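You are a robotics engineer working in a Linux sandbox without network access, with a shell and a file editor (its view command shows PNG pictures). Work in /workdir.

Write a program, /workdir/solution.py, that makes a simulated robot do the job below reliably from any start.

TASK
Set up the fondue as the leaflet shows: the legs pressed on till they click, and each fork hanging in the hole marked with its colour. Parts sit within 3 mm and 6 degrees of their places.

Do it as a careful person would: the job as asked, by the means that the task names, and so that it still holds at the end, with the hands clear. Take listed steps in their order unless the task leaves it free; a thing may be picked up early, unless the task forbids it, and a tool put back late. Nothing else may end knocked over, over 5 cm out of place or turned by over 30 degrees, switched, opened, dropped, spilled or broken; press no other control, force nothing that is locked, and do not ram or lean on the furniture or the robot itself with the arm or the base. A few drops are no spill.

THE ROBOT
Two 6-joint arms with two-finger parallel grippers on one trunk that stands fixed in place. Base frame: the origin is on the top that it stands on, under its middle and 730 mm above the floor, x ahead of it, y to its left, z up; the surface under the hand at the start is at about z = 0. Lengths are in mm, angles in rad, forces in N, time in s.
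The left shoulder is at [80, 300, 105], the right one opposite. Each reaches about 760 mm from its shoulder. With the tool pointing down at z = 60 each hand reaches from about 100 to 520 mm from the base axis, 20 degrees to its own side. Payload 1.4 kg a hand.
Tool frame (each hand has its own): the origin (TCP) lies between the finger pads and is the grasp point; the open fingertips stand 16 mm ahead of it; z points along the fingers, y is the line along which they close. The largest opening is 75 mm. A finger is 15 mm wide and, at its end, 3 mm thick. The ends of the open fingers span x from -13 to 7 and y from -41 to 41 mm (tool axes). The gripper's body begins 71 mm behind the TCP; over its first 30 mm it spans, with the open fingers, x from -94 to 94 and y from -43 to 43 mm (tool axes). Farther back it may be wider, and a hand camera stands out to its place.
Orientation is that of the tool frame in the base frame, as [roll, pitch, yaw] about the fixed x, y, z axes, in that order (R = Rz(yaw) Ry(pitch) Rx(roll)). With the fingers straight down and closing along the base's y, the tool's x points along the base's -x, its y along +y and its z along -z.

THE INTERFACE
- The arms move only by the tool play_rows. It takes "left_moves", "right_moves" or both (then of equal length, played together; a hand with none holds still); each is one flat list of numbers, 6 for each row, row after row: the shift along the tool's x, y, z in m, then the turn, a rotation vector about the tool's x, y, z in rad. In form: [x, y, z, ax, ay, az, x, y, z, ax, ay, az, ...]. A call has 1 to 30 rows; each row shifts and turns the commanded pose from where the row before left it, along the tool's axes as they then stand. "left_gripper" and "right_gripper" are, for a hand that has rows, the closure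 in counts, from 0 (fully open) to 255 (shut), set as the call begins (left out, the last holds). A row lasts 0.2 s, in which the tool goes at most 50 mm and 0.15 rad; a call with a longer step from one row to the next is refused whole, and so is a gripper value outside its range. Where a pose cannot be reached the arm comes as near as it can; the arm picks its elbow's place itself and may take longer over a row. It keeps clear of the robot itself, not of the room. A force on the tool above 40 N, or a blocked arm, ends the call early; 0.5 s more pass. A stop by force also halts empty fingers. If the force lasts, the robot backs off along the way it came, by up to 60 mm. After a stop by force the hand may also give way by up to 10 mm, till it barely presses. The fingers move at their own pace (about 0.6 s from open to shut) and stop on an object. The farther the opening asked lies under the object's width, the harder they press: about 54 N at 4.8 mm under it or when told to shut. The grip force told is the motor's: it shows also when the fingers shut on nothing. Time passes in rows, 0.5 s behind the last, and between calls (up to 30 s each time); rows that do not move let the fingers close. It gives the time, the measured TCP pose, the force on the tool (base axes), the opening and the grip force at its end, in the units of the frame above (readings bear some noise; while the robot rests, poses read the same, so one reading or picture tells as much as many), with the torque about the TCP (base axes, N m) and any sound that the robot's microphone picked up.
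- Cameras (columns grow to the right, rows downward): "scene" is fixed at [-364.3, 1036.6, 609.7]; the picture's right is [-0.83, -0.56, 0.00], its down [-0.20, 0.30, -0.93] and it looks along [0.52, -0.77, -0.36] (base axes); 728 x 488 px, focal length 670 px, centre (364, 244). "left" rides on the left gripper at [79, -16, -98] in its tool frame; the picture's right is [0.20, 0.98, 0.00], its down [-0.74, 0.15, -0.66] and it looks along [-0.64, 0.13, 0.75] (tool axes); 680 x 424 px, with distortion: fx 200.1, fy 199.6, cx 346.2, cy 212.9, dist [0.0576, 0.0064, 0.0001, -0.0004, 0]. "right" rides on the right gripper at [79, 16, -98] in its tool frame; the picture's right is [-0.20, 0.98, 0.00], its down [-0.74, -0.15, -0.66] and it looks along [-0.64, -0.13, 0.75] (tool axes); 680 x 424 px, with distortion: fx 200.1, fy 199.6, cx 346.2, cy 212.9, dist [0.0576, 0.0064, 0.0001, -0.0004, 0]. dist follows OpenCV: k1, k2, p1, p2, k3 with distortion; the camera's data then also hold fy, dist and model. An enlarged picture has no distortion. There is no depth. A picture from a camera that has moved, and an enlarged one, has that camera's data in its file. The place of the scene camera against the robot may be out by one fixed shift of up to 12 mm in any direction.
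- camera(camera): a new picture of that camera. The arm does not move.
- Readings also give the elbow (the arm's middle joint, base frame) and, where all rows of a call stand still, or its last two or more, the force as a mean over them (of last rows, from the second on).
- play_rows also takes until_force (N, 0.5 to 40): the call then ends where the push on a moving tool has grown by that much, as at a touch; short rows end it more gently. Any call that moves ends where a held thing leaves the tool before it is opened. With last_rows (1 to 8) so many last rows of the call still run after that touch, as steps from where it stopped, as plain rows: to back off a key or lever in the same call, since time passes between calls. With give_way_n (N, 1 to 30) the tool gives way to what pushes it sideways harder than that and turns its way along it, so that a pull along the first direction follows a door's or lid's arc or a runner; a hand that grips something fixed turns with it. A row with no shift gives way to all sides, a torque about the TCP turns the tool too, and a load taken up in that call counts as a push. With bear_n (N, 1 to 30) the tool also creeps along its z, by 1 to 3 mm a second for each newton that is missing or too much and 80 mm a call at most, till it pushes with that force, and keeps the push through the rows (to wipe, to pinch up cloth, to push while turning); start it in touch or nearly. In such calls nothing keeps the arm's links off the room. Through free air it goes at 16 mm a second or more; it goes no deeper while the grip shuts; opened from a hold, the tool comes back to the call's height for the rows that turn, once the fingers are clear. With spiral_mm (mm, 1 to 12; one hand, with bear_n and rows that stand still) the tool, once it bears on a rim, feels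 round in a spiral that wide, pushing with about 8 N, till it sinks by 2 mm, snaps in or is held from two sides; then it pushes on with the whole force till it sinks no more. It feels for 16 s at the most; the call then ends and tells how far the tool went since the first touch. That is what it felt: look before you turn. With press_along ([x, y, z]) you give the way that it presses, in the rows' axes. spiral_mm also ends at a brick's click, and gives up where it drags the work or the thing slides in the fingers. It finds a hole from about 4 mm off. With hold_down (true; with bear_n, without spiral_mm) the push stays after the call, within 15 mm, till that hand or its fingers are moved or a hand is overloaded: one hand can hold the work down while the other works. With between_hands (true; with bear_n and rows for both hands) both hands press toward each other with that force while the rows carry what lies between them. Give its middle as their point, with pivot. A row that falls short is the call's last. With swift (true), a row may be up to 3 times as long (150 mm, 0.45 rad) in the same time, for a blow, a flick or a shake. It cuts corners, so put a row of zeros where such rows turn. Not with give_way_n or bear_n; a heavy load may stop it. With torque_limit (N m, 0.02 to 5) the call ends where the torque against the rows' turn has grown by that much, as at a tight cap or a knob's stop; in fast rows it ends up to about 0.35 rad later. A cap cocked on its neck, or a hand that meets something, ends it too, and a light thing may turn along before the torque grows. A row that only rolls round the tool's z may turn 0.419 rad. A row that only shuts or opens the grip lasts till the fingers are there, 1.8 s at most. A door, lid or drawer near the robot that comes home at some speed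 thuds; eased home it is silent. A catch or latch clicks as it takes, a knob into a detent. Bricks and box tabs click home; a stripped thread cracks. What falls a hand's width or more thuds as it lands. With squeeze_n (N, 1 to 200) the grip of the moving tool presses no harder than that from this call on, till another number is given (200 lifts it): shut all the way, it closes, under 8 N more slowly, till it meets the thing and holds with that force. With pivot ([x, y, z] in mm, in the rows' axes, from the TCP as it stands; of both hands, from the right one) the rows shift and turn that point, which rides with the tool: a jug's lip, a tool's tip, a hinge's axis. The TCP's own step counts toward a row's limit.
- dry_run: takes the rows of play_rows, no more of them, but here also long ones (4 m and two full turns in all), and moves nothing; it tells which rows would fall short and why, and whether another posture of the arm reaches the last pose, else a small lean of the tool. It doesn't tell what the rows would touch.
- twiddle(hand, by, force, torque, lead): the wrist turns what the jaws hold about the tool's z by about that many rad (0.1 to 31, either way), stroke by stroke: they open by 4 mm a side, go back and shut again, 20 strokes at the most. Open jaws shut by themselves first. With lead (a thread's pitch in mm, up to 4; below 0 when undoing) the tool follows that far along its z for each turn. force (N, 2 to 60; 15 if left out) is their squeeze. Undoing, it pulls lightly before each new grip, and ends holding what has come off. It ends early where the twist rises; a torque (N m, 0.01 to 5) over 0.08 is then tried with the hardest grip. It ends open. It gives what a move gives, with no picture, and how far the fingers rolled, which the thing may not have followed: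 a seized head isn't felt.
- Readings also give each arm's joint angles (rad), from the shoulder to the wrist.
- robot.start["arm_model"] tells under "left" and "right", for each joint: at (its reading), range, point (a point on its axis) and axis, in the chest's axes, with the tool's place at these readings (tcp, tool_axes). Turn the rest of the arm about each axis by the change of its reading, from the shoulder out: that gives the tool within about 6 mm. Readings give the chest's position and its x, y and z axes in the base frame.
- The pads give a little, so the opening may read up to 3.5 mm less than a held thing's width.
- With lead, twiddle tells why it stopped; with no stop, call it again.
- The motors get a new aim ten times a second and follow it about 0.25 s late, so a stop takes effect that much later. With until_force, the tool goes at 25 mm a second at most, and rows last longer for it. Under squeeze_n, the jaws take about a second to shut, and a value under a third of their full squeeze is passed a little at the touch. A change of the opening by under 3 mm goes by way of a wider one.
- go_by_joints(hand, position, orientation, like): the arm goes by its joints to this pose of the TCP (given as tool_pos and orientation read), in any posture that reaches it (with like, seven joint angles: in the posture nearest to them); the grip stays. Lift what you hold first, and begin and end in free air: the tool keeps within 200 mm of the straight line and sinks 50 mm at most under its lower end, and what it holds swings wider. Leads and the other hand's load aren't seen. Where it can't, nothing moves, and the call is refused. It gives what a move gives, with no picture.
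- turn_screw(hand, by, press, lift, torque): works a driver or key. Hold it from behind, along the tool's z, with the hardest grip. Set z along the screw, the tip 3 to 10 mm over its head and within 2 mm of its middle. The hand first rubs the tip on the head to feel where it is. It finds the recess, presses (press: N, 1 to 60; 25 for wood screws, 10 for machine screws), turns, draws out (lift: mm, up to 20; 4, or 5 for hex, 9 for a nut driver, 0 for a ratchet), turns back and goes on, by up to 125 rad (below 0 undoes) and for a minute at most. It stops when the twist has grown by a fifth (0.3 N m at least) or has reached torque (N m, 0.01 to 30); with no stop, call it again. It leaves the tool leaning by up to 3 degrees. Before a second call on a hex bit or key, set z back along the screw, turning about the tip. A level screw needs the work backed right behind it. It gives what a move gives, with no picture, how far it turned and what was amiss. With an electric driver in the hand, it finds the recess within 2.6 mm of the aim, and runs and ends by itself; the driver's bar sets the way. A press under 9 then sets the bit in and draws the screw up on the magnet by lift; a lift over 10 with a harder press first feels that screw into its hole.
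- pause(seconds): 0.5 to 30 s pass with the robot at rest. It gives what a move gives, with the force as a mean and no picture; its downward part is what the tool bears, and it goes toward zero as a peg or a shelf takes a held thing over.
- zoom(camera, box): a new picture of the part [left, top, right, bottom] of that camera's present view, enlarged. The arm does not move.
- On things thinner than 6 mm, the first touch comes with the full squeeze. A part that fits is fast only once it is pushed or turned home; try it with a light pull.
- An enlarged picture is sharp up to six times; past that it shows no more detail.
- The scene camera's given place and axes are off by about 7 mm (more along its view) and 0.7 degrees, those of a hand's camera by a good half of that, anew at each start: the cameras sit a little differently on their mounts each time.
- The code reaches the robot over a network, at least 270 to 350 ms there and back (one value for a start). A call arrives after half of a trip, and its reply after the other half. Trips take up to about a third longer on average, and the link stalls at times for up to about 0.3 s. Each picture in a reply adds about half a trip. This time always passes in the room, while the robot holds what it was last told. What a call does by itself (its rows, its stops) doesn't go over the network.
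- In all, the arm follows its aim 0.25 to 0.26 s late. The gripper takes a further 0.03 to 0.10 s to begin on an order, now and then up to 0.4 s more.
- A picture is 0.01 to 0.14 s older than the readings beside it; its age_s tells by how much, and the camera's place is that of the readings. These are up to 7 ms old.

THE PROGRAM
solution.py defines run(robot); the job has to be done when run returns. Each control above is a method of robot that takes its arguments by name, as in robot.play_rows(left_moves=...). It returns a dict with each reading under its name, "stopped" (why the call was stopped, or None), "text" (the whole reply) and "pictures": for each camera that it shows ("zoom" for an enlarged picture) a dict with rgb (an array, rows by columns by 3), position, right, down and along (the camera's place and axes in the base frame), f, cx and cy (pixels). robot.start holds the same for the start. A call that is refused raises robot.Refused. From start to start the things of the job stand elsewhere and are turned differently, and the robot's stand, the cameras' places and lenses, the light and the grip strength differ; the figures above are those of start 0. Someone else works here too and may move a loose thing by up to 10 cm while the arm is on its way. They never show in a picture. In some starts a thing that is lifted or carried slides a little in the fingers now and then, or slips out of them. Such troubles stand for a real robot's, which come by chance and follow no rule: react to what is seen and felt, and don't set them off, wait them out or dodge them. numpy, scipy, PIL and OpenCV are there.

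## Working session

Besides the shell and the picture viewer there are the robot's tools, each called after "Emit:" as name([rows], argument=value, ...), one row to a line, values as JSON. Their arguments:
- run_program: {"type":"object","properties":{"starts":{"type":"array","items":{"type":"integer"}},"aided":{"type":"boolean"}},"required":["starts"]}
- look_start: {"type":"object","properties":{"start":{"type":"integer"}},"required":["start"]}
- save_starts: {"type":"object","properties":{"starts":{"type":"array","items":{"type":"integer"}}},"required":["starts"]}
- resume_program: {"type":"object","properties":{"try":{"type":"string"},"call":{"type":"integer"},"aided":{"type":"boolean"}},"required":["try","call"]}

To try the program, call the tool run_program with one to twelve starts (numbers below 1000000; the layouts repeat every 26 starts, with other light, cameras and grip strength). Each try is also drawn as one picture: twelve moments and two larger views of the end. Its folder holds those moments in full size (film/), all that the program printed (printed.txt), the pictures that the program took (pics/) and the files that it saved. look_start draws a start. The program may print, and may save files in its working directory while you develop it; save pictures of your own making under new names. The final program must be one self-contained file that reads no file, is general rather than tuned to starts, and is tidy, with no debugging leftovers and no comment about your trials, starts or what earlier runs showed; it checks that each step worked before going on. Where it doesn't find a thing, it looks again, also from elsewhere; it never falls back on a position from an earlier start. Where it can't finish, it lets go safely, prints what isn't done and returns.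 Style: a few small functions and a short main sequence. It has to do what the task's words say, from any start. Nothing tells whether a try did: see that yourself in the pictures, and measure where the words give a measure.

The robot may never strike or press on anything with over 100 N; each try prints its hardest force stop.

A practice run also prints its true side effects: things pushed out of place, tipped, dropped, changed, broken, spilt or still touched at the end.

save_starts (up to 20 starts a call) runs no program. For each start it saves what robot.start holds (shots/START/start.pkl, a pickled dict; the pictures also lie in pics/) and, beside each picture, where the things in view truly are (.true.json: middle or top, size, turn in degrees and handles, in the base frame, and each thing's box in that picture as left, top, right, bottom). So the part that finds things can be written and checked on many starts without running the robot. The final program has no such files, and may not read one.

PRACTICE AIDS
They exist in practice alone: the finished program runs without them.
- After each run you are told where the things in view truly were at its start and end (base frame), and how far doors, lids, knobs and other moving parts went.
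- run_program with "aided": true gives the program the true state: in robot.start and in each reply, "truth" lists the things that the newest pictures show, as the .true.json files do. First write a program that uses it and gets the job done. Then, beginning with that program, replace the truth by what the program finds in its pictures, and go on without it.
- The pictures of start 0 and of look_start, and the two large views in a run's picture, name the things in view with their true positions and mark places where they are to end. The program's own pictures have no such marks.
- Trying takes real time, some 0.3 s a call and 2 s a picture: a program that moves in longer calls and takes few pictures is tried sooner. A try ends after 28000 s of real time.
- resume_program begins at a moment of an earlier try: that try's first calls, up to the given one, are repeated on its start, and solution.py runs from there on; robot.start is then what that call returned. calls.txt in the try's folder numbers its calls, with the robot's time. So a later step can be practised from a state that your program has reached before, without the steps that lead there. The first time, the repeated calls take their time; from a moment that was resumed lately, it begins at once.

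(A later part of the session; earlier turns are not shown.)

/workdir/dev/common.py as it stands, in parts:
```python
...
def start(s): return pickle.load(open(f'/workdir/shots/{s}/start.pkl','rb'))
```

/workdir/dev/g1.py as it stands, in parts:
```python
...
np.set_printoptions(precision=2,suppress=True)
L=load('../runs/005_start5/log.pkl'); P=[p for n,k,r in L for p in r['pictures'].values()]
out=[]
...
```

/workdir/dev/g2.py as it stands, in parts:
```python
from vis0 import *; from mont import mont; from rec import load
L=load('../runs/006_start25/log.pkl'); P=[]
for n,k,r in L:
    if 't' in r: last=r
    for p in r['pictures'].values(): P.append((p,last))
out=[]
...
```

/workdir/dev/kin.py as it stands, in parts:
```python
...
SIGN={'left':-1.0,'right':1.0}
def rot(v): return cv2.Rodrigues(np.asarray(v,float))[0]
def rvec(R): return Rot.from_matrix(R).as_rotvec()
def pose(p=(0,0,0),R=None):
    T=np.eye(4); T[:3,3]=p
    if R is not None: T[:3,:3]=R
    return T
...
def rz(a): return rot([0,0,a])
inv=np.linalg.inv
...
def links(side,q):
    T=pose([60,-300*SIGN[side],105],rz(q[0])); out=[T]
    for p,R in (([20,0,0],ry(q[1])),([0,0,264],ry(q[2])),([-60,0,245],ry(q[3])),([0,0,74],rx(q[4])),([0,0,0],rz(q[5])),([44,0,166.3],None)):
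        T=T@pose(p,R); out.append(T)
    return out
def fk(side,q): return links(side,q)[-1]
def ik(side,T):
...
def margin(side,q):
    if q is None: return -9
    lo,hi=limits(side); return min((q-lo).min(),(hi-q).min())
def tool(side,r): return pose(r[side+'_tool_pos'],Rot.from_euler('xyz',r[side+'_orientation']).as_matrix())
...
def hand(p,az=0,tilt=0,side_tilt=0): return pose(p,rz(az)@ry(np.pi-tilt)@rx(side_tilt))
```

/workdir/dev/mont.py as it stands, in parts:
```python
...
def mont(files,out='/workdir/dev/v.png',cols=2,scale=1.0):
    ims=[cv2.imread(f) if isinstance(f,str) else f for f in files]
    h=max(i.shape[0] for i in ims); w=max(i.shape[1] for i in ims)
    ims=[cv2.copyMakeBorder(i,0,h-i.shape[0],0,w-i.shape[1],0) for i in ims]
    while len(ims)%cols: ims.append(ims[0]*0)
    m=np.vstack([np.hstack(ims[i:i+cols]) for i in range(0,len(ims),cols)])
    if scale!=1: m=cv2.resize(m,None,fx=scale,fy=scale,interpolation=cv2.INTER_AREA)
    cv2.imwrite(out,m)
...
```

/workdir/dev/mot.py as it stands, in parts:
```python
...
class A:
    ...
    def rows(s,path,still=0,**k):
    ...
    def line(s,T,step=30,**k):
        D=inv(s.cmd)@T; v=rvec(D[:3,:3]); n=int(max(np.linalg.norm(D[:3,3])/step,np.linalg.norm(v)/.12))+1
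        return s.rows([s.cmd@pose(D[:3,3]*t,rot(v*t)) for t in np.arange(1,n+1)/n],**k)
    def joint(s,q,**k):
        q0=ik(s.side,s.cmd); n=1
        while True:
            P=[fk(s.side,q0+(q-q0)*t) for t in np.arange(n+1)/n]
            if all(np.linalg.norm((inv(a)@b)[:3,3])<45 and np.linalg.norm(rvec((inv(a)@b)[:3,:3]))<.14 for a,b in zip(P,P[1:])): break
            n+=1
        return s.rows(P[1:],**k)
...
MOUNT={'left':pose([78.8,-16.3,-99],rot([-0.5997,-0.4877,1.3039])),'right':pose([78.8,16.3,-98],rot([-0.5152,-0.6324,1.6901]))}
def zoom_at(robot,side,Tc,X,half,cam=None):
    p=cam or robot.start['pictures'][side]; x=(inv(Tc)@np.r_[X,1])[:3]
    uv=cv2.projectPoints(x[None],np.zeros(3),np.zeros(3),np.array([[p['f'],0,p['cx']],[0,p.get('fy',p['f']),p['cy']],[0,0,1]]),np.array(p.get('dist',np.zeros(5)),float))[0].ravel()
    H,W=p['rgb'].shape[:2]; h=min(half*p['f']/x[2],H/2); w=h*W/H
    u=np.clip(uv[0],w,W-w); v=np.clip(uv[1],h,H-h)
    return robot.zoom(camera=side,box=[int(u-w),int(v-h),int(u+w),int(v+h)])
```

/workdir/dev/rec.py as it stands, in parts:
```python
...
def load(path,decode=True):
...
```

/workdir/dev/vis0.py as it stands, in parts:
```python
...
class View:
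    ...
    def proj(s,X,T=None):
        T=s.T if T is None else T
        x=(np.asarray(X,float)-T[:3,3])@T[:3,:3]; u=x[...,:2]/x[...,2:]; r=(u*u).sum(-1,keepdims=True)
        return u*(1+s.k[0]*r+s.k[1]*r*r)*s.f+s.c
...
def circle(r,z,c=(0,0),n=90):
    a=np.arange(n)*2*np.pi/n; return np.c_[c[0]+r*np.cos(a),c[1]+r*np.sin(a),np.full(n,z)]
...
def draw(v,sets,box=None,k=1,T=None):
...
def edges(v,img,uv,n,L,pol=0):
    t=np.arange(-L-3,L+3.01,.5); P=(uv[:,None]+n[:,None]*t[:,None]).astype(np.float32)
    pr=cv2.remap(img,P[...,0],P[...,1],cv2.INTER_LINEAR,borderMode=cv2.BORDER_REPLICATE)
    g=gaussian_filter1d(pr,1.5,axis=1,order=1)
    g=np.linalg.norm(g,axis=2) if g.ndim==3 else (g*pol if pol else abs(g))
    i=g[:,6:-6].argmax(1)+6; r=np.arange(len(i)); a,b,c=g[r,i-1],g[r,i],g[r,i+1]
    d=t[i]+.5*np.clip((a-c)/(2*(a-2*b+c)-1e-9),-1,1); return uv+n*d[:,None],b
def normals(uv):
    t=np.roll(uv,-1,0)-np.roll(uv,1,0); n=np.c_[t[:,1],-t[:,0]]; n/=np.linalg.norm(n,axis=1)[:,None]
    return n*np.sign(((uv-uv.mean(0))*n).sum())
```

View /workdir/dev/v.png

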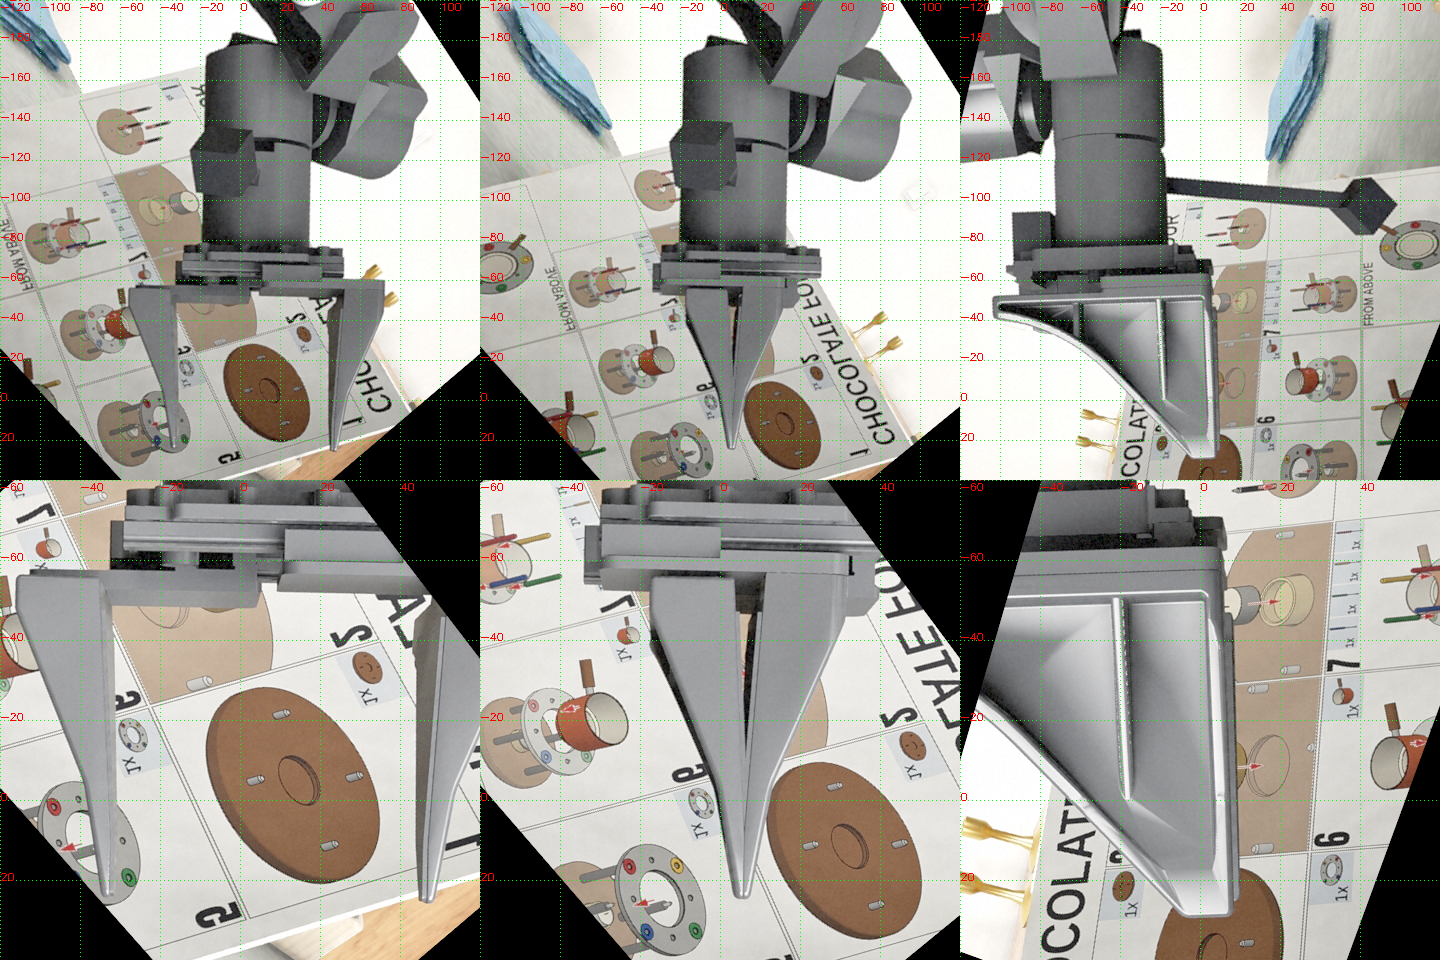

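View /workdir/dev/v1.png

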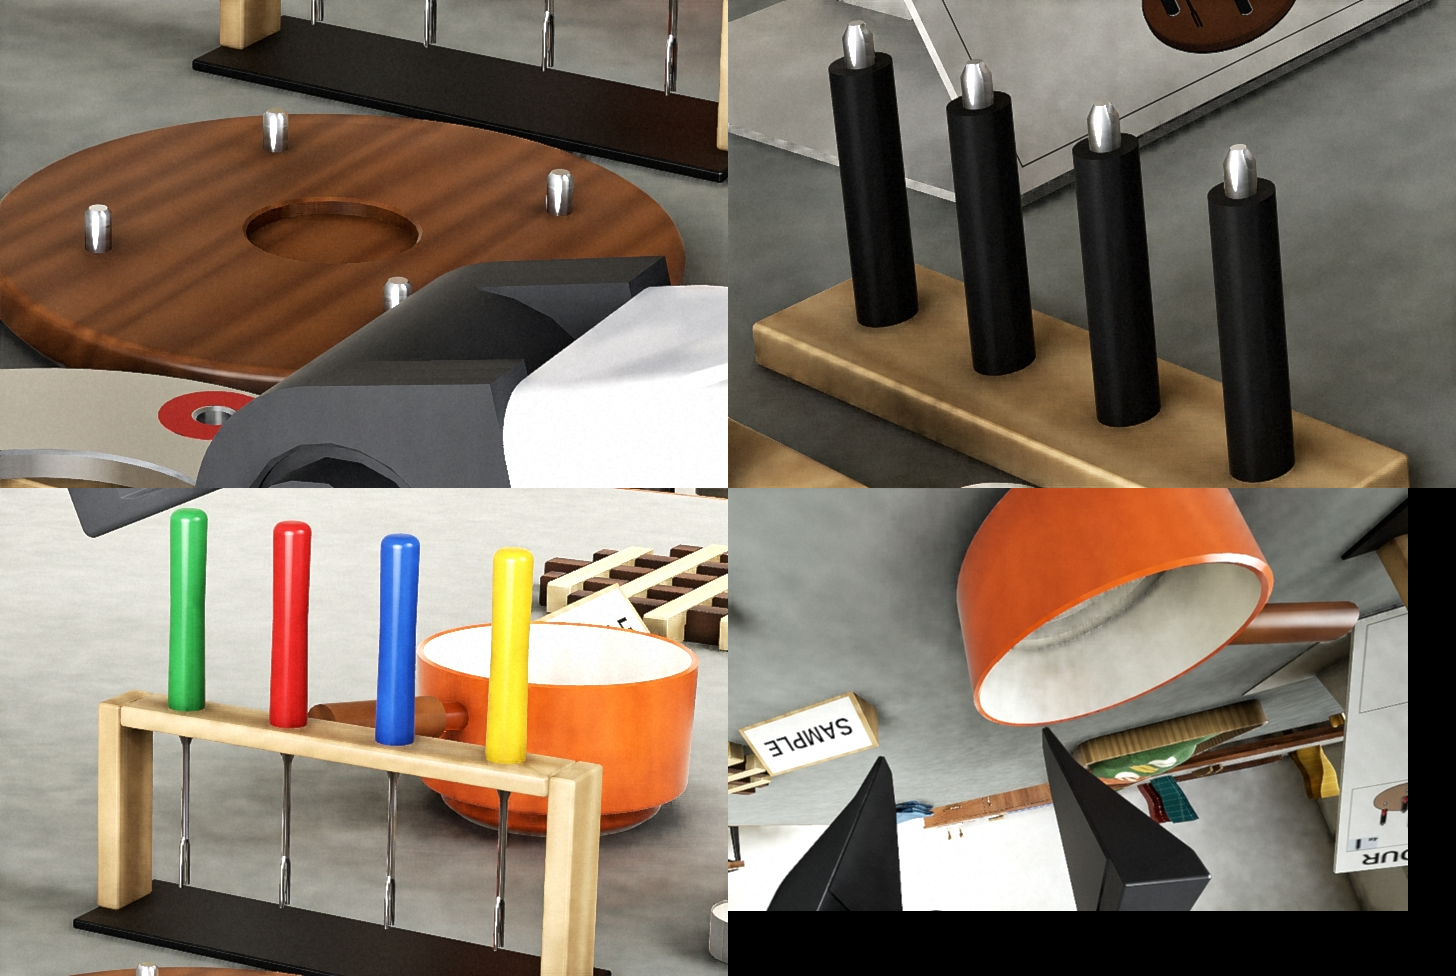

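```bash
cd /workdir/dev; cat > g3.py <<'E'
from vis0 import *; from mont import mont; from rec import load
np.set_printoptions(precision=2,suppress=True)
L=load('../runs/006_start25/log.pkl'); P=[p for n,k,r in L for p in r['pictures'].values()]
vb,vl,vf=[View(P[j]) for j in (9,10,11)]
legs=[np.array([370+46*i*np.cos(.027),395.5+46*i*np.sin(.027),93]) for i in (1.5,.5,-.5,-1.5)]; lu=[(857-728,21),(976-728,60),(1102-728,102),(1240-728,145)]
pins=[np.array([270+a*47.5,10+b*47.5,28]) for a,b in ((1,1),(1,-1),(-1,-1),(-1,1))]; pu=[(96,206),(275,110),(560,170),(397,279)]
forks=[np.array([306+44*i,-153.5,162]) for i in (1.5,.5,-.5,-1.5)]; fu=[(188,511-488),(292,523-488),(400,536-488),(514,550-488)]
def res(x):
    T=vb.T@pose(x[:3],rot(x[3:])); return np.r_[(vl.proj(legs,T)-lu).ravel(),(vb.proj(pins,T)-pu).ravel(),(vf.proj(forks,T)-fu).ravel()]
r=least_squares(res,np.zeros(6)); print(r.x,r.fun); T=vb.T@pose(r.x[:3],rot(r.x[3:]))
def side(v,X,u,hw,z0,z1,k,g):
    X=np.array(X,float); d=X-T[:3,3]; e=np.array([d[1],-d[0],0]); e/=np.linalg.norm(e)
    off=0 if u is None else np.array(u)-v.proj(X,T)
    a,z=np.meshgrid(np.arange(-hw,hw,1/k),np.arange(z1,z0,-1/k)); Y=X*[1,1,0]+a[...,None]*e+z[...,None]*[0,0,1]
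    uv=(v.proj(Y,T)+off).astype(np.float32); im=cv2.remap(v.rgb[...,::-1].copy(),uv[...,0],uv[...,1],cv2.INTER_CUBIC)
    for t in range(-200,200,g):
        x=int((t+hw)*k); y=int((z1-t)*k)
        if 0<=x<im.shape[1]: im[::5,x]=(0,255,0); cv2.putText(im,str(t),(x,10),0,.35,(255,0,255))
        if 0<=y<im.shape[0]: im[y,::5]=(0,255,0); cv2.putText(im,str(t),(0,y),0,.35,(255,0,255))
    return im
a=np.vstack([side(vb,pins[0],pu[0],10,11,31,20,2),side(vl,legs[3],lu[3],10,76,96,20,2)])
b=side(vf,forks[2],fu[2],12,86,166,10,5); c=side(vf,forks[2],fu[2],12,10,90,10,5)
pc=np.array([327,-334,0])-40.5*np.array([np.cos(np.radians(71)),np.sin(np.radians(71)),0])
d=side(vf,pc,None,80,-20,80,4,10); e=side(vb,[270,10,0],None,40,-5,45,8,5)
cv2.imwrite('v.png',np.hstack([a,b,c,np.vstack([d,e])]))
E
python3 g3.py
```

```text
[ 7.06  2.53  2.13 -0.    0.   -0.  ] [ 0.2  -0.31 -0.3  -0.5   0.61 -0.93 -1.12  0.71  4.91  0.87  1.08  0.98
 -2.95  2.29 -0.2   0.06 -0.61 -1.54 -0.74 -0.85 -0.3  -0.61 -0.99 -0.77]
```

View /workdir/dev/v.png

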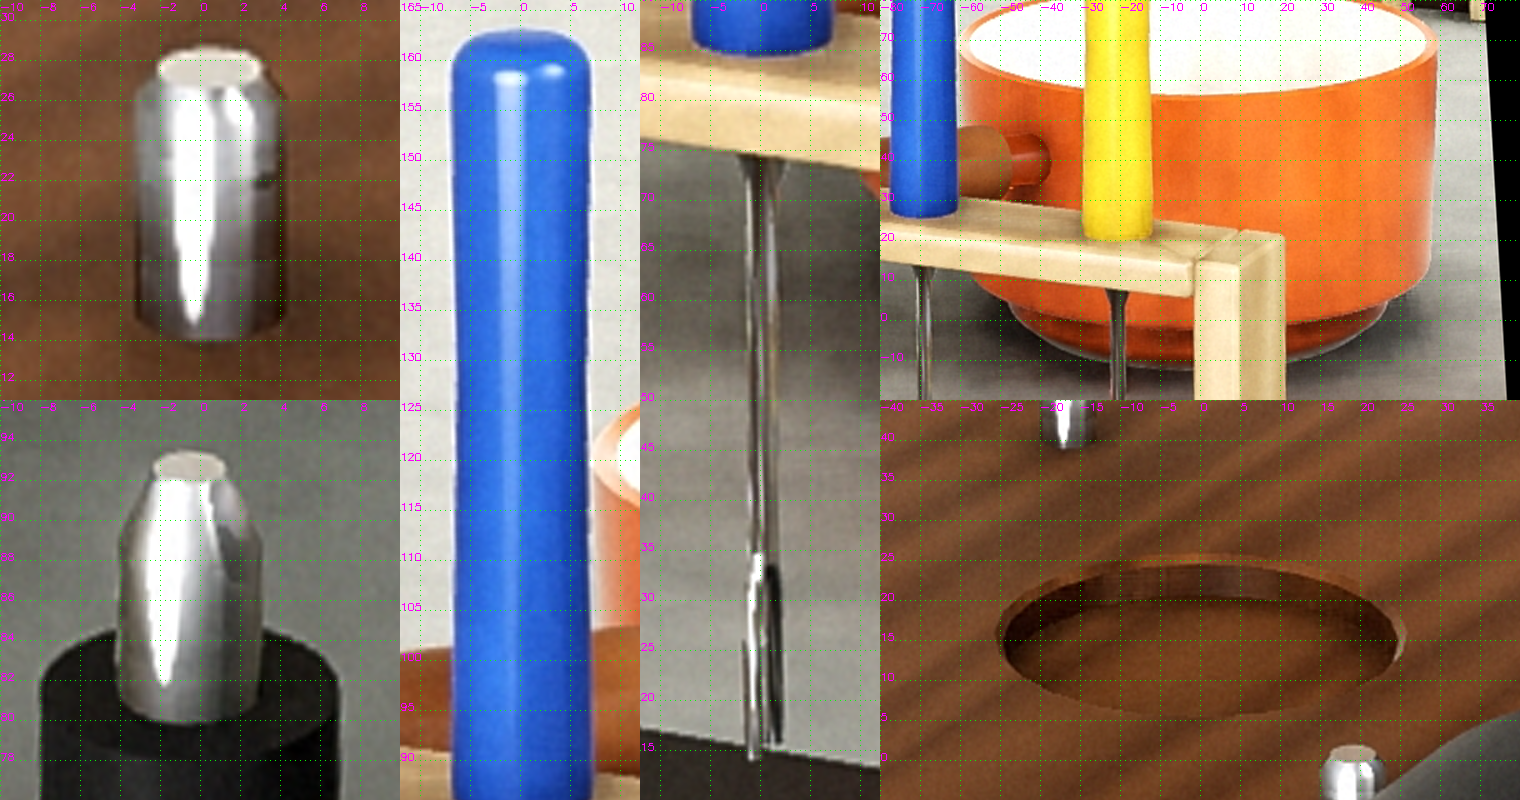

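```bash
cd /workdir/dev; cat >> vis0.py <<'E'
def solid(prof,c=(0,0),n=48): return np.vstack([circle(r,z,c,n) for r,z in prof])
def outline(v,X,T,step):
    uv=v.proj(X,T); h=cv2.convexHull(uv.astype(np.float32),returnPoints=False).ravel(); h=np.r_[h,h[0]]
    s=np.r_[0,np.cumsum(np.linalg.norm(np.diff(uv[h],axis=0),axis=1))]; t=np.linspace(0,s[-1],max(12,int(s[-1]/step)),endpoint=False)
    Y=np.c_[[np.interp(t,s,X[h,i]) for i in range(3)]].T
    return Y,normals(v.proj(Y,T))
E
cat > g4.py <<'E'
from vis0 import *; from mont import mont; from rec import load; import pickle
np.set_printoptions(precision=2,suppress=True,linewidth=200)
L=load('../runs/005_start5/log.pkl'); P=[]
for n,k,r in L:
    if 't' in r: last=r
    for p in r['pictures'].values(): P.append((p,last,k.get('camera'),n))
B=pose([233,12,0],rz(np.radians(-11)))
def shapes(g): return [solid([(100-g[2],0),(100,g[2]),(100,16-g[1]),(100-.3*g[1],16-.3*g[1]),(100-g[1],16)],n=180)]+[solid([(3.8,16),(3.8,26.4),(2.65,28)],(a*g[0],b*g[0])) for a in(1,-1) for b in (1,-1)]
def fit(v,T,g,Ls,dof=6):
    img=v.rgb[...,0].astype(np.float32)-v.rgb[...,2]
    for Lr in Ls:
        O=[outline(v,s,T,6 if i==0 else 2) for i,s in enumerate(shapes(g)) if i==0 or Lr<10]
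        Y=np.vstack([o[0] for o in O]); n=np.vstack([o[1] for o in O]); n[len(O[0][0]):]*=-1
        e,b=edges(v,img,v.proj(Y,T),n,Lr,-1); ok=(b>2)&(e[:,0]>4)&(e[:,1]>4)&(e[:,0]<675)&(e[:,1]<419)
        r=least_squares(lambda x:np.r_[((v.proj(Y,pose(x[:3],rot(x[3:]))@T)-e)*n).sum(1)[ok],x[3:]*Lr*5],np.zeros(6),loss='cauchy',f_scale=max(Lr/5,.4),x_scale=[1,1,1,.01,.01,.01]); T=pose(r.x[:3],rot(r.x[3:]))@T
    return T,r,Y
out=[];D=[]
for j,(p,last,cam,n) in enumerate(P):
    if cam not in SIGN or n!='zoom' or j in (29,30,31,32,50,51,52,53): continue
    v=View(p); T0=inv(B)@v.T; img=cv2.GaussianBlur(v.rgb[...,0].astype(np.float32)-v.rgb[...,2],(0,0),2)
    m=np.zeros(img.shape,np.uint8); cv2.fillConvexPoly(m,v.proj(circle(100,12),T0).astype(np.int32),1)
    sc=cv2.matchTemplate(cv2.copyMakeBorder(np.clip(img-45,-20,20),120,120,120,120,0),m.astype(np.float32),cv2.TM_CCORR); d=np.array(cv2.minMaxLoc(sc)[3])-120
    c=v.proj([0,0,12],T0); a,b=[np.r_[(u-v.c)/v.f,1] for u in (c,c+d)]; T=T0@pose(R=rot(np.cross(b,a)/np.linalg.norm(a)/np.linalg.norm(b)))
    g=[47.5,3,0]; T,r,Y=fit(v,T,g,(40,20,10,9,7,5,3,2,2))
    costs=[fit(v,T,gg,(2,2))[1].cost for gg in ([47.5,2,0],[47.5,3,0],[47.5,4,0],[47.5,3,1.5],[47.3,3,0],[47.7,3,0])]
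    Tw=B@T; print(j,cam,'dp',Tw[:3,3]-v.T[:3,3],'dR(world)',np.degrees(rvec(Tw[:3,:3]@v.T[:3,:3].T)),'%.2f'%np.median(abs(r.fun)),np.array(costs))
    out.append(draw(v,[Y],T=T)); D.append((cam,tool(cam,last),v.T,Tw,r.jac.T@r.jac,B))
pickle.dump(D,open('d5.pkl','wb')); mont([out[i] for i in (3,6,15,18)])
E
python3 g4.py
```

```text
13 left dp [-6.92  2.41 -2.48] dR(world) [-1.   -1.49  0.36] 0.36 [29.05 28.91 24.23 25.51 31.66 26.77]
15 left dp [-9.43  0.34 -3.99] dR(world) [-0.97 -1.07  0.46] 0.19 [17.82 15.91 14.57 15.54 18.01 13.49]
17 left dp [-8.68 -4.14 -8.83] dR(world) [-0.72 -1.48  1.28] 0.26 [22.89 21.55 22.22 20.45 23.19 20.84]
18 left dp [-10.49  -3.58  -9.85] dR(world) [-0.87 -1.29  0.6 ] 0.40 [29.49 24.75 22.76 25.06 26.3  24.65]
20 left dp [-8.44 -6.14 -9.93] dR(world) [-0.21 -1.31  1.03] 0.21 [19.28 18.67 16.46 18.16 16.57 16.24]
21 left dp [-5.09 -6.65 -8.19] dR(world) [-0.27 -1.08  1.03] 0.28 [25.57 22.11 19.63 20.6  22.15 21.39]
22 left dp [-12.24  -2.87 -11.79] dR(world) [-0.98 -1.17  0.28] 0.40 [27.34 24.18 22.47 23.43 23.32 23.42]
24 left dp [-10.97  -8.4   -7.11] dR(world) [-0.82 -1.2   0.64] 0.23 [17.32 16.11 15.36 16.11 18.27 13.77]
25 left dp [ -9.76 -11.9   -8.38] dR(world) [-0.18 -0.56  0.91] 0.15 [15.69 13.93 12.98 13.93 16.82 13.1 ]
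26 left dp [-9.63 -8.6  -7.58] dR(world) [-0.75 -0.64  0.52] 0.22 [18.64 18.16 15.76 17.92 18.64 15.38]
27 left dp [-13.49  -4.85 -13.66] dR(world) [-0.41 -1.67  0.39] 0.29 [25.6  22.62 20.65 21.9  23.58 23.03]
28 left dp [-11.37  -4.29  -8.74] dR(world) [-0.52 -1.29  0.57] 0.32 [24.39 23.18 21.2  21.56 22.97 21.87]
34 right dp [-8.21 -9.27  9.94] dR(world) [ 1.2  -2.08  0.5 ] 0.25 [17.44 17.27 19.21 17.82 17.46 17.55]
36 right dp [-8.51 -5.85 11.48] dR(world) [ 1.36 -1.84  0.42] 0.21 [16.61 16.52 17.04 15.18 16.47 16.66]
38 right dp [ 2.71 -4.6   5.16] dR(world) [ 0.53 -0.6   0.66] 0.14 [13.57 12.53 12.2  12.53 12.67 11.52]
39 right dp [-17.75   1.97   4.5 ] dR(world) [ 0.2  -1.46  0.38] 0.25 [19.   17.63 16.7  16.57 18.66 17.68]
41 right dp [-15.62  -4.27   2.22] dR(world) [ 0.66 -1.43  0.13] 0.25 [19.31 17.36 17.39 16.24 18.8  16.46]
42 right dp [-23.99   4.69  -2.04] dR(world) [ 0.28 -1.65 -0.07] 0.30 [23.74 20.79 19.62 19.96 21.46 20.73]
43 right dp [-23.25  -0.65  -1.63] dR(world) [-0.1  -2.29  0.96] 0.24 [21.69 18.46 16.71 18.43 18.73 18.38]
45 right dp [-4.02 -1.61  4.68] dR(world) [ 0.05 -0.58 -0.02] 0.12 [12.92 11.84 11.38 11.84 11.59 12.62]
46 right dp [-1.07  1.28  7.9 ] dR(world) [ 0.11 -0.41  0.5 ] 0.17 [13.51 13.23 13.34 13.23 14.01 12.67]
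47 right dp [-21.56   8.15  -0.18] dR(world) [-0.46 -1.39  1.16] 0.25 [21.65 20.2  19.06 18.08 20.6  19.09]
48 right dp [-20.31  -2.16  -1.97] dR(world) [ 0.47 -1.58 -0.03] 0.39 [26.36 24.56 22.48 22.04 24.35 23.89]
49 right dp [-23.82   1.09  -0.8 ] dR(world) [ 0.41 -1.93  0.37] 0.28 [22.49 20.16 18.85 19.57 21.61 19.73]
```

View /workdir/dev/v.png

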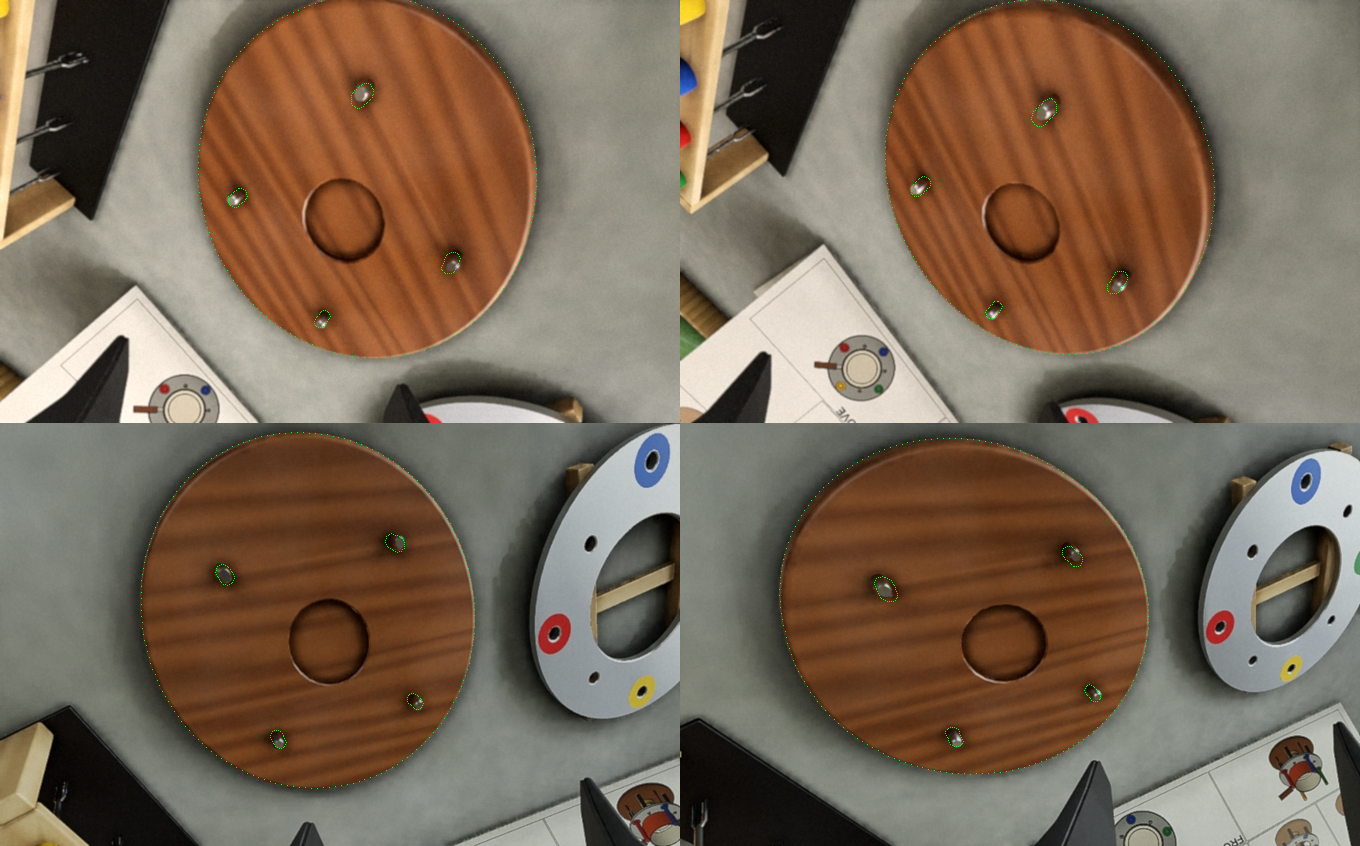

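```bash
cd /workdir/dev; cat > g5.py <<'E'
from vis0 import *; import pickle
np.set_printoptions(precision=2,suppress=True,linewidth=200)
D=pickle.load(open('d5.pkl','rb'))
def torques(side,q):
    Ls=links(side,q); M=[(1,[0,0,130],1.4),(2,[-50,0,120],1.0),(3,[-20,0,55],.47),(4,[0,0,0],.4),(5,[0,0,70],.75)]; ax=[2,1,1,1,0,2]
    return np.array([sum(np.cross((Ls[i]@np.r_[c,1])[:3]-Ls[j][:3,3],[0,0,-9.81e-3*m])@Ls[j][:3,ax[j]] for i,c,m in M if i>=j) for j in range(6)])
for side in SIGN:
  d=[x for x in D if x[0]==side]; M0=inv(d[0][1])@d[0][2]
  print('mount spread',np.std([(inv(x[1])@x[2])[:3,3] for x in d],0),M0[:3,3])
  Q=[ik(side,x[2]@inv(M0)) for x in d]; TQ=[torques(side,q) for q in Q]
  for name,sig in (('mount',[1e-6]*6+[10]*3+[.01]*3+[1e-7]*18),('offs',[.03]*6+[10]*3+[.01]*3+[1e-7]*18),('flex',[.03]*6+[10]*3+[.01]*3+[.02]*6+[1e-7]*12),('flex+lash',[.03]*6+[10]*3+[.01]*3+[.02]*6+[.01]*6+[1e-7]*6),('+base',[.03]*6+[10]*3+[.01]*3+[.02]*6+[.01]*6+[5,5,5,.02,.02,.02])):
    sig=np.array(sig)
    def errs(x):
        E=[]
        for (c,Tt,Tc,Tw,H,B),q,tq in zip(d,Q,TQ):
            T=pose(x[24:27],rot(x[27:30]))@fk(side,q+x[:6]+x[12:18]*tq+x[18:24]*np.tanh(tq/.05))@M0@pose(x[6:9],rot(x[9:12])); X=inv(B)@T@inv(Tw)@B; E.append(np.r_[X[:3,3],np.degrees(rvec(X[:3,:3]))])
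        return np.array(E)
    r=least_squares(lambda z:np.r_[(errs(z*sig)/[.7,.7,.7,.3,.3,.2]).ravel(),z],np.zeros(30)); x=r.x*sig
    print(side,name,'%.1f'%r.cost,errs(x).std(0),'\n   off',np.degrees(x[:6]),'mount',x[6:9],np.degrees(x[9:12]),'flex',x[12:18]*1e3,'lash',x[18:24]*1e3,x[24:27],np.degrees(x[27:]))
    if name=='flex+lash': E=errs(x)
  print(np.c_[E,np.sign(np.diff(np.array([Q[0]]+Q),axis=0))])
E
python3 g5.py
```

```text
mount spread [0.33 0.49 0.14] [ 78.62 -16.29 -99.55]
left mount 1042.2 [3.69 3.86 2.08 0.32 0.31 0.31] 
   off [-0. -0. -0. -0.  0. -0.] mount [ 0.7  -4.92  5.08] [-0.18  0.42 -0.75] flex [-0. -0. -0. -0.  0.  0.] lash [ 0. -0. -0. -0.  0. -0.] [ 0. -0.  0.] [-0. -0. -0.]
left offs 240.1 [1.32 0.84 1.4  0.5  0.21 0.31] 
   off [-0.52 -0.2   1.91 -2.53  0.37 -1.07] mount [ 3.05 -0.64 -0.95] [-0.35  0.13 -0.07] flex [ 0.  0.  0. -0. -0. -0.] lash [ 0.  0. -0. -0.  0.  0.] [ 0.  0. -0.] [ 0. -0.  0.]
left flex 184.7 [1.35 0.97 1.18 0.51 0.27 0.35] 
   off [-0.91 -1.58  1.41 -2.67  0.05 -1.41] mount [ 2.69  1.15 -2.11] [-0.4   0.27  0.  ] flex [ -0.     4.21   4.3  -17.01 -16.98   0.  ] lash [-0. -0. -0.  0.  0.  0.] [ 0. -0.  0.] [ 0. -0.  0.]
left flex+lash 182.6 [1.31 1.01 1.19 0.51 0.25 0.34] 
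   off [-0.92 -1.4   1.29 -2.39  0.03 -1.41] mount [ 2.68  1.   -2.07] [-0.38  0.26 -0.01] flex [  0.     4.08   4.14 -16.31 -28.31   0.  ] lash [-0.   -2.72  2.51 -4.64  2.72 -0.  ] [-0.  0.  0.] [ 0. -0.  0.]
left +base 35.5 [0.62 0.51 0.36 0.24 0.27 0.3 ] 
   off [-0.35  0.83  1.34 -2.08  0.66 -0.72] mount [ 3.64 -3.91  5.42] [-0.08  0.09 -0.06] flex [ 0.    0.79 -2.39 10.28 12.06  0.  ] lash [-0.    1.61  2.59 -4.04  2.29  0.  ] [-2.09  1.26  0.06] [-0.16 -1.88  0.48]
[[-1.99 -0.4  -1.86  0.53  0.74 -0.31  0.    0.    0.    0.    0.    0.  ]
 [ 0.93  0.52  0.91  0.15  0.5  -0.42 -1.   -1.    1.   -1.   -1.   -1.  ]
 [-0.61 -0.81 -1.74 -0.6   1.11 -0.79 -1.    1.    1.   -1.   -1.    1.  ]
 [ 0.37 -1.05  0.7  -0.59  0.97  0.07 -1.    1.   -1.    1.   -1.   -1.  ]
 [-0.99  1.68 -1.64 -0.35  1.23 -0.37  1.    1.   -1.    1.    1.    1.  ]
 [-1.02 -0.07 -1.24 -0.57  0.94 -0.37 -1.    1.   -1.    1.    1.    1.  ]
 [ 1.17 -0.91  1.46 -0.87  0.92  0.37 -1.   -1.    1.   -1.   -1.   -1.  ]
 [ 0.89  2.03  0.8  -0.7   1.24 -0.11  1.    1.   -1.    1.    1.    1.  ]
 [-0.41 -0.65  0.21 -1.58  0.74 -0.61 -1.    1.   -1.   -1.   -1.   -1.  ]
 [ 2.25  0.07  1.05 -0.98  0.78 -0.02  1.   -1.   -1.    1.    1.   -1.  ]
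 [ 2.05 -0.06  0.72 -0.62  1.45  0.31  1.    1.   -1.   -1.    1.   -1.  ]
 [ 1.84  1.51  0.73 -0.33  0.93  0.08  1.   -1.    1.   -1.    1.   -1.  ]]
mount spread [0.58 0.51 0.2 ] [ 77.69  15.57 -96.56]
right mount 586.2 [3.01 2.64 1.77 0.64 0.35 0.41] 
   off [ 0. -0. -0. -0. -0.  0.] mount [  0.16  -4.94 -12.14] [-0.29  0.37 -0.07] flex [-0. -0. -0. -0.  0.  0.] lash [-0. -0. -0. -0.  0.  0.] [-0.  0.  0.] [ 0. -0.  0.]
right offs 187.7 [0.91 0.64 0.91 0.67 0.3  0.39] 
   off [ 0.02 -0.2   1.82 -2.34 -0.47 -0.44] mount [ -0.27  -1.22 -18.17] [-0.36 -0.04 -0.11] flex [ 0.  0.  0. -0. -0. -0.] lash [-0. -0.  0. -0. -0. -0.] [0. 0. 0.] [-0. -0. -0.]
right flex 144.1 [1.03 0.65 0.9  0.58 0.32 0.41] 
   off [ 0.31 -1.19  2.85 -3.08 -0.23 -0.2 ] mount [ -0.06   2.19 -21.58] [-0.43 -0.12 -0.14] flex [ -0.     2.19   1.75 -19.09 -34.69  -0.  ] lash [-0.  0. -0.  0. -0. -0.] [-0.  0. -0.] [-0. -0. -0.]
right flex+lash 143.7 [1.03 0.65 0.89 0.58 0.32 0.41] 
   off [ 0.31 -1.07  2.68 -2.81 -0.24 -0.2 ] mount [ -0.07   2.3  -21.73] [-0.43 -0.12 -0.14] flex [  0.     2.2    1.5  -19.16 -33.49   0.  ] lash [-0.   -2.08  5.19 -5.45 -0.4  -0.  ] [-0.  0.  0.] [-0. -0. -0.]
right +base 53.9 [0.67 0.29 0.46 0.43 0.35 0.36] 
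   off [-0.18  0.33  2.08 -2.26 -0.77 -0.78] mount [ -0.49  -1.17 -15.88] [-0.22 -0.05 -0.16] flex [-0.    0.47 -1.4  -1.92  8.84  0.  ] lash [-0.    0.63  4.03 -4.38 -0.98 -0.  ] [-1.35  0.84 -0.87] [ 0.2  -1.52 -0.42]
[[-0.98 -0.28 -0.3  -1.3   0.44  0.36  0.    0.    0.    0.    0.    0.  ]
 [ 0.4  -0.4   0.38 -0.8   0.49  0.45  1.    1.    1.   -1.   -1.   -1.  ]
 [-0.01 -0.8  -0.38  0.44  0.74  0.07  1.    1.   -1.   -1.    1.   -1.  ]
 [ 0.78  0.13 -0.35  0.3   0.83  0.14 -1.   -1.   -1.    1.   -1.    1.  ]
 [-1.36 -0.43 -1.32 -0.15  0.76  0.36  1.    1.    1.   -1.    1.   -1.  ]
 [ 1.29  1.85  1.29  0.45  0.92  0.36  1.   -1.    1.   -1.    1.    1.  ]
 [-0.24 -0.62 -0.91  0.79  1.63 -0.53 -1.    1.   -1.   -1.   -1.   -1.  ]
 [ 0.16  0.03  1.62  0.51  0.7   0.72  1.    1.   -1.    1.    1.   -1.  ]
 [ 1.54 -0.3   0.89  0.59  0.58  0.17 -1.   -1.    1.   -1.   -1.   -1.  ]
 [-0.33  0.07 -0.75  0.37  0.97 -0.81 -1.    1.   -1.   -1.   -1.    1.  ]
 [-0.03  0.19 -0.54  0.04  0.8   0.46  1.   -1.    1.    1.   -1.   -1.  ]
 [ 2.48  0.05  0.68  0.03  1.29  0.1  -1.   -1.   -1.    1.   -1.    1.  ]]
```

```bash
cd /workdir; cat > solution.py <<'E'
import sys; sys.path.insert(0,'/workdir/dev')
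from mot import *; from rec import Rec
def run(robot):
    robot=Rec(robot); tr={t['name']:t for t in robot.start['truth']}
    B=np.array(tr['pot ring']['centre']); B2=np.array(tr['fondue board']['centre']); arms={s:A(robot,s) for s in SIGN}
    for s,a in arms.items():
        q=ik(s,a.cmd); a.joint(np.array([q[0],-.3,1.6,1.5,0,q[5]])); a.joint(np.array([-SIGN[s]*.7,-.5,1.75,1.5,0,0]))
    rng=np.random.default_rng(1)
    for s,a in arms.items():
        g=SIGN[s]; az=np.arctan2(B[1]+300*g,B[0]-60); n=0
        while n<26:
            T=hand(B*[1,1,0]+[rng.uniform(-110,110),rng.uniform(-150,90),rng.uniform(150,300)],az+rng.uniform(-1.8,1.8),rng.uniform(-.6,.6),rng.uniform(-.7,.7))
            C=T@MOUNT[s]; x=(inv(C)@np.r_[B,1])[:3]
            if margin(s,ik(s,T))<.05 or abs(x[0]/x[2])>1 or not -.6<x[1]/x[2]<-.3: continue
            n+=1; a.joint(ik(s,T),still=3); C=a.T()@MOUNT[s]; zoom_at(robot,s,C,B,130); robot.camera(camera=s)
            x=(inv(C)@np.r_[B2,1])[:3]
            if x[2]>0 and abs(x[0]/x[2])<1.3 and -.8<x[1]/x[2]<-.1: zoom_at(robot,s,C,B2,130)
        for mode in ('none','d1','d2','d3','d4','ff'):
            E=[]
            for i in range(7):
                T=hand(B*[1,1,0]+[0,0,140]+rng.uniform(-1,1,3)*(15 if i%2==0 else 3),az,.35); q=ik(s,T); d=np.array([8,11,14,10,9,9])*1e-3
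                if mode=='none': a.line(T,still=2)
                elif mode=='ff': a.line(fk(s,q+.8*d*np.sign(q-ik(s,a.T()))),still=2)
                else:
                    amp={'d1':np.linspace(2,.6,10),'d2':np.linspace(3.5,.6,16),'d3':np.linspace(1.8,.5,10),'d4':np.linspace(3,.5,28)}[mode]
                    a.line(T); P=[fk(s,q+d*m*(-1)**k) for k,m in enumerate(amp) for _ in range(2 if mode=='d3' else 1)]; a.rows(P+[T])
                E.append(np.r_[a.T()[:3,3]-T[:3,3],(ik(s,a.T())-q)*1e3])
            np.set_printoptions(precision=2,suppress=True,linewidth=200); print(s,mode,'mean',np.mean(E,0),'std',np.std(E,0))
        a.joint(np.array([-g*.7,-.5,1.75,1.5,0,0]))
E
```

```text
(no output)
```

Emit:
run_program(starts=[23], aided=true)

```text
start 23: the program crashed; ended at 179 s after 114 calls; force stops 0; side effects: none; picture: runs/007_start23/film.png
truly, at the start (base frame, mm): fondue board middle [281.0, -197.0, 14.0], turned -92.0 degrees; burner cup middle [224.0, -474.0, 10.0], turned 158.0 degrees; tea light middle [209.0, -617.0, 8.0], turned -148.0 degrees; pot ring middle [282.0, 33.0, 18.0], turned -88.0 degrees; fondue pot middle [377.0, -535.0, 35.0], turned -91.0 degrees; fondue fork middle [374.0, -364.0, 89.0], turned -78.0 degrees; fondue fork middle [288.0, -382.0, 89.0], turned -78.0 degrees; fondue fork middle [417.0, -354.0, 89.0], turned -78.0 degrees; fondue fork middle [331.0, -373.0, 89.0], turned -78.0 degrees; fondue leg middle [184.0, 179.0, 53.0], turned -77.0 degrees; fondue leg middle [229.0, 189.0, 53.0], turned -77.0 degrees; fondue leg middle [274.0, 199.0, 53.0], turned -77.0 degrees; fondue leg middle [319.0, 209.0, 53.0], turned -77.0 degrees; lamp slat middle [404.0, 290.0, 71.0], turned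 0.0 degrees; lamp slat middle [404.0, 328.0, 71.0], turned 0.0 degrees; lamp slat middle [404.0, 366.0, 71.0], turned 0.0 degrees
truly, at the end (base frame, mm): fondue board middle [281.0, -197.0, 14.0], turned -92.0 degrees; burner cup middle [224.0, -474.0, 10.0], turned 158.0 degrees; tea light middle [209.0, -617.0, 8.0], turned -148.0 degrees; pot ring middle [282.0, 33.0, 18.0], turned -88.0 degrees; fondue pot middle [377.0, -535.0, 35.0], turned -91.0 degrees; fondue fork middle [374.0, -364.0, 89.0], turned -78.0 degrees; fondue fork middle [288.0, -382.0, 89.0], turned -78.0 degrees; fondue fork middle [417.0, -354.0, 89.0], turned -78.0 degrees; fondue fork middle [331.0, -373.0, 89.0], turned -78.0 degrees; fondue leg middle [184.0, 179.0, 53.0], turned -77.0 degrees; fondue leg middle [229.0, 189.0, 53.0], turned -77.0 degrees; fondue leg middle [274.0, 199.0, 53.0], turned -77.0 degrees; fondue leg middle [319.0, 209.0, 53.0], turned -77.0 degrees; ring rest middle [282.0, 33.0, 7.0], turned -88.0 degrees; peg board middle [252.0, 194.0, 10.0], turned 13.0 degrees; fork holder middle [353.0, -368.0, 43.0], turned 12.0 degrees
left none mean [ 1.02 -0.29  0.11  1.75  4.88 -6.12  2.86 -0.21 -1.18] std [ 1.55  1.32  1.62  3.99 10.88  9.39  7.77  5.18  5.7 ]
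left d1 mean [-0.51  0.69  0.01  0.84  0.34 -1.06  4.55  1.35 -0.71] std [0.58 0.74 0.92 2.1  1.97 3.   2.05 2.65 2.38]
Traceback (most recent call last):
  File "solution.py", line 26, in run
    a.line(T); P=[fk(s,q+d*m*(-1)**k) for k,m in enumerate(amp) for _ in range(2 if mode=='d3' else 1)]; a.rows(P+[T])
                                                                                                         ~~~~~~^^^^^^^
  File "/workdir/dev/mot.py", line 11, in rows
    s.r=s.robot.play_rows(**{s.side+'_moves':[float(x) for r in rows[i:i+30] for x in r]},**k)
        ~~~~~~~~~~~~~~~~~^^^^^^^^^^^^^^^^^^^^^^^^^^^^^^^^^^^^^^^^^^^^^^^^^^^^^^^^^^^^^^^^^^^^^
  File "/workdir/dev/rec.py", line 11, in f
    r=getattr(s._r,n)(**k); s._put(n,k,r); return r
Refused: row 2 steps farther than a row can; nothing moved
```

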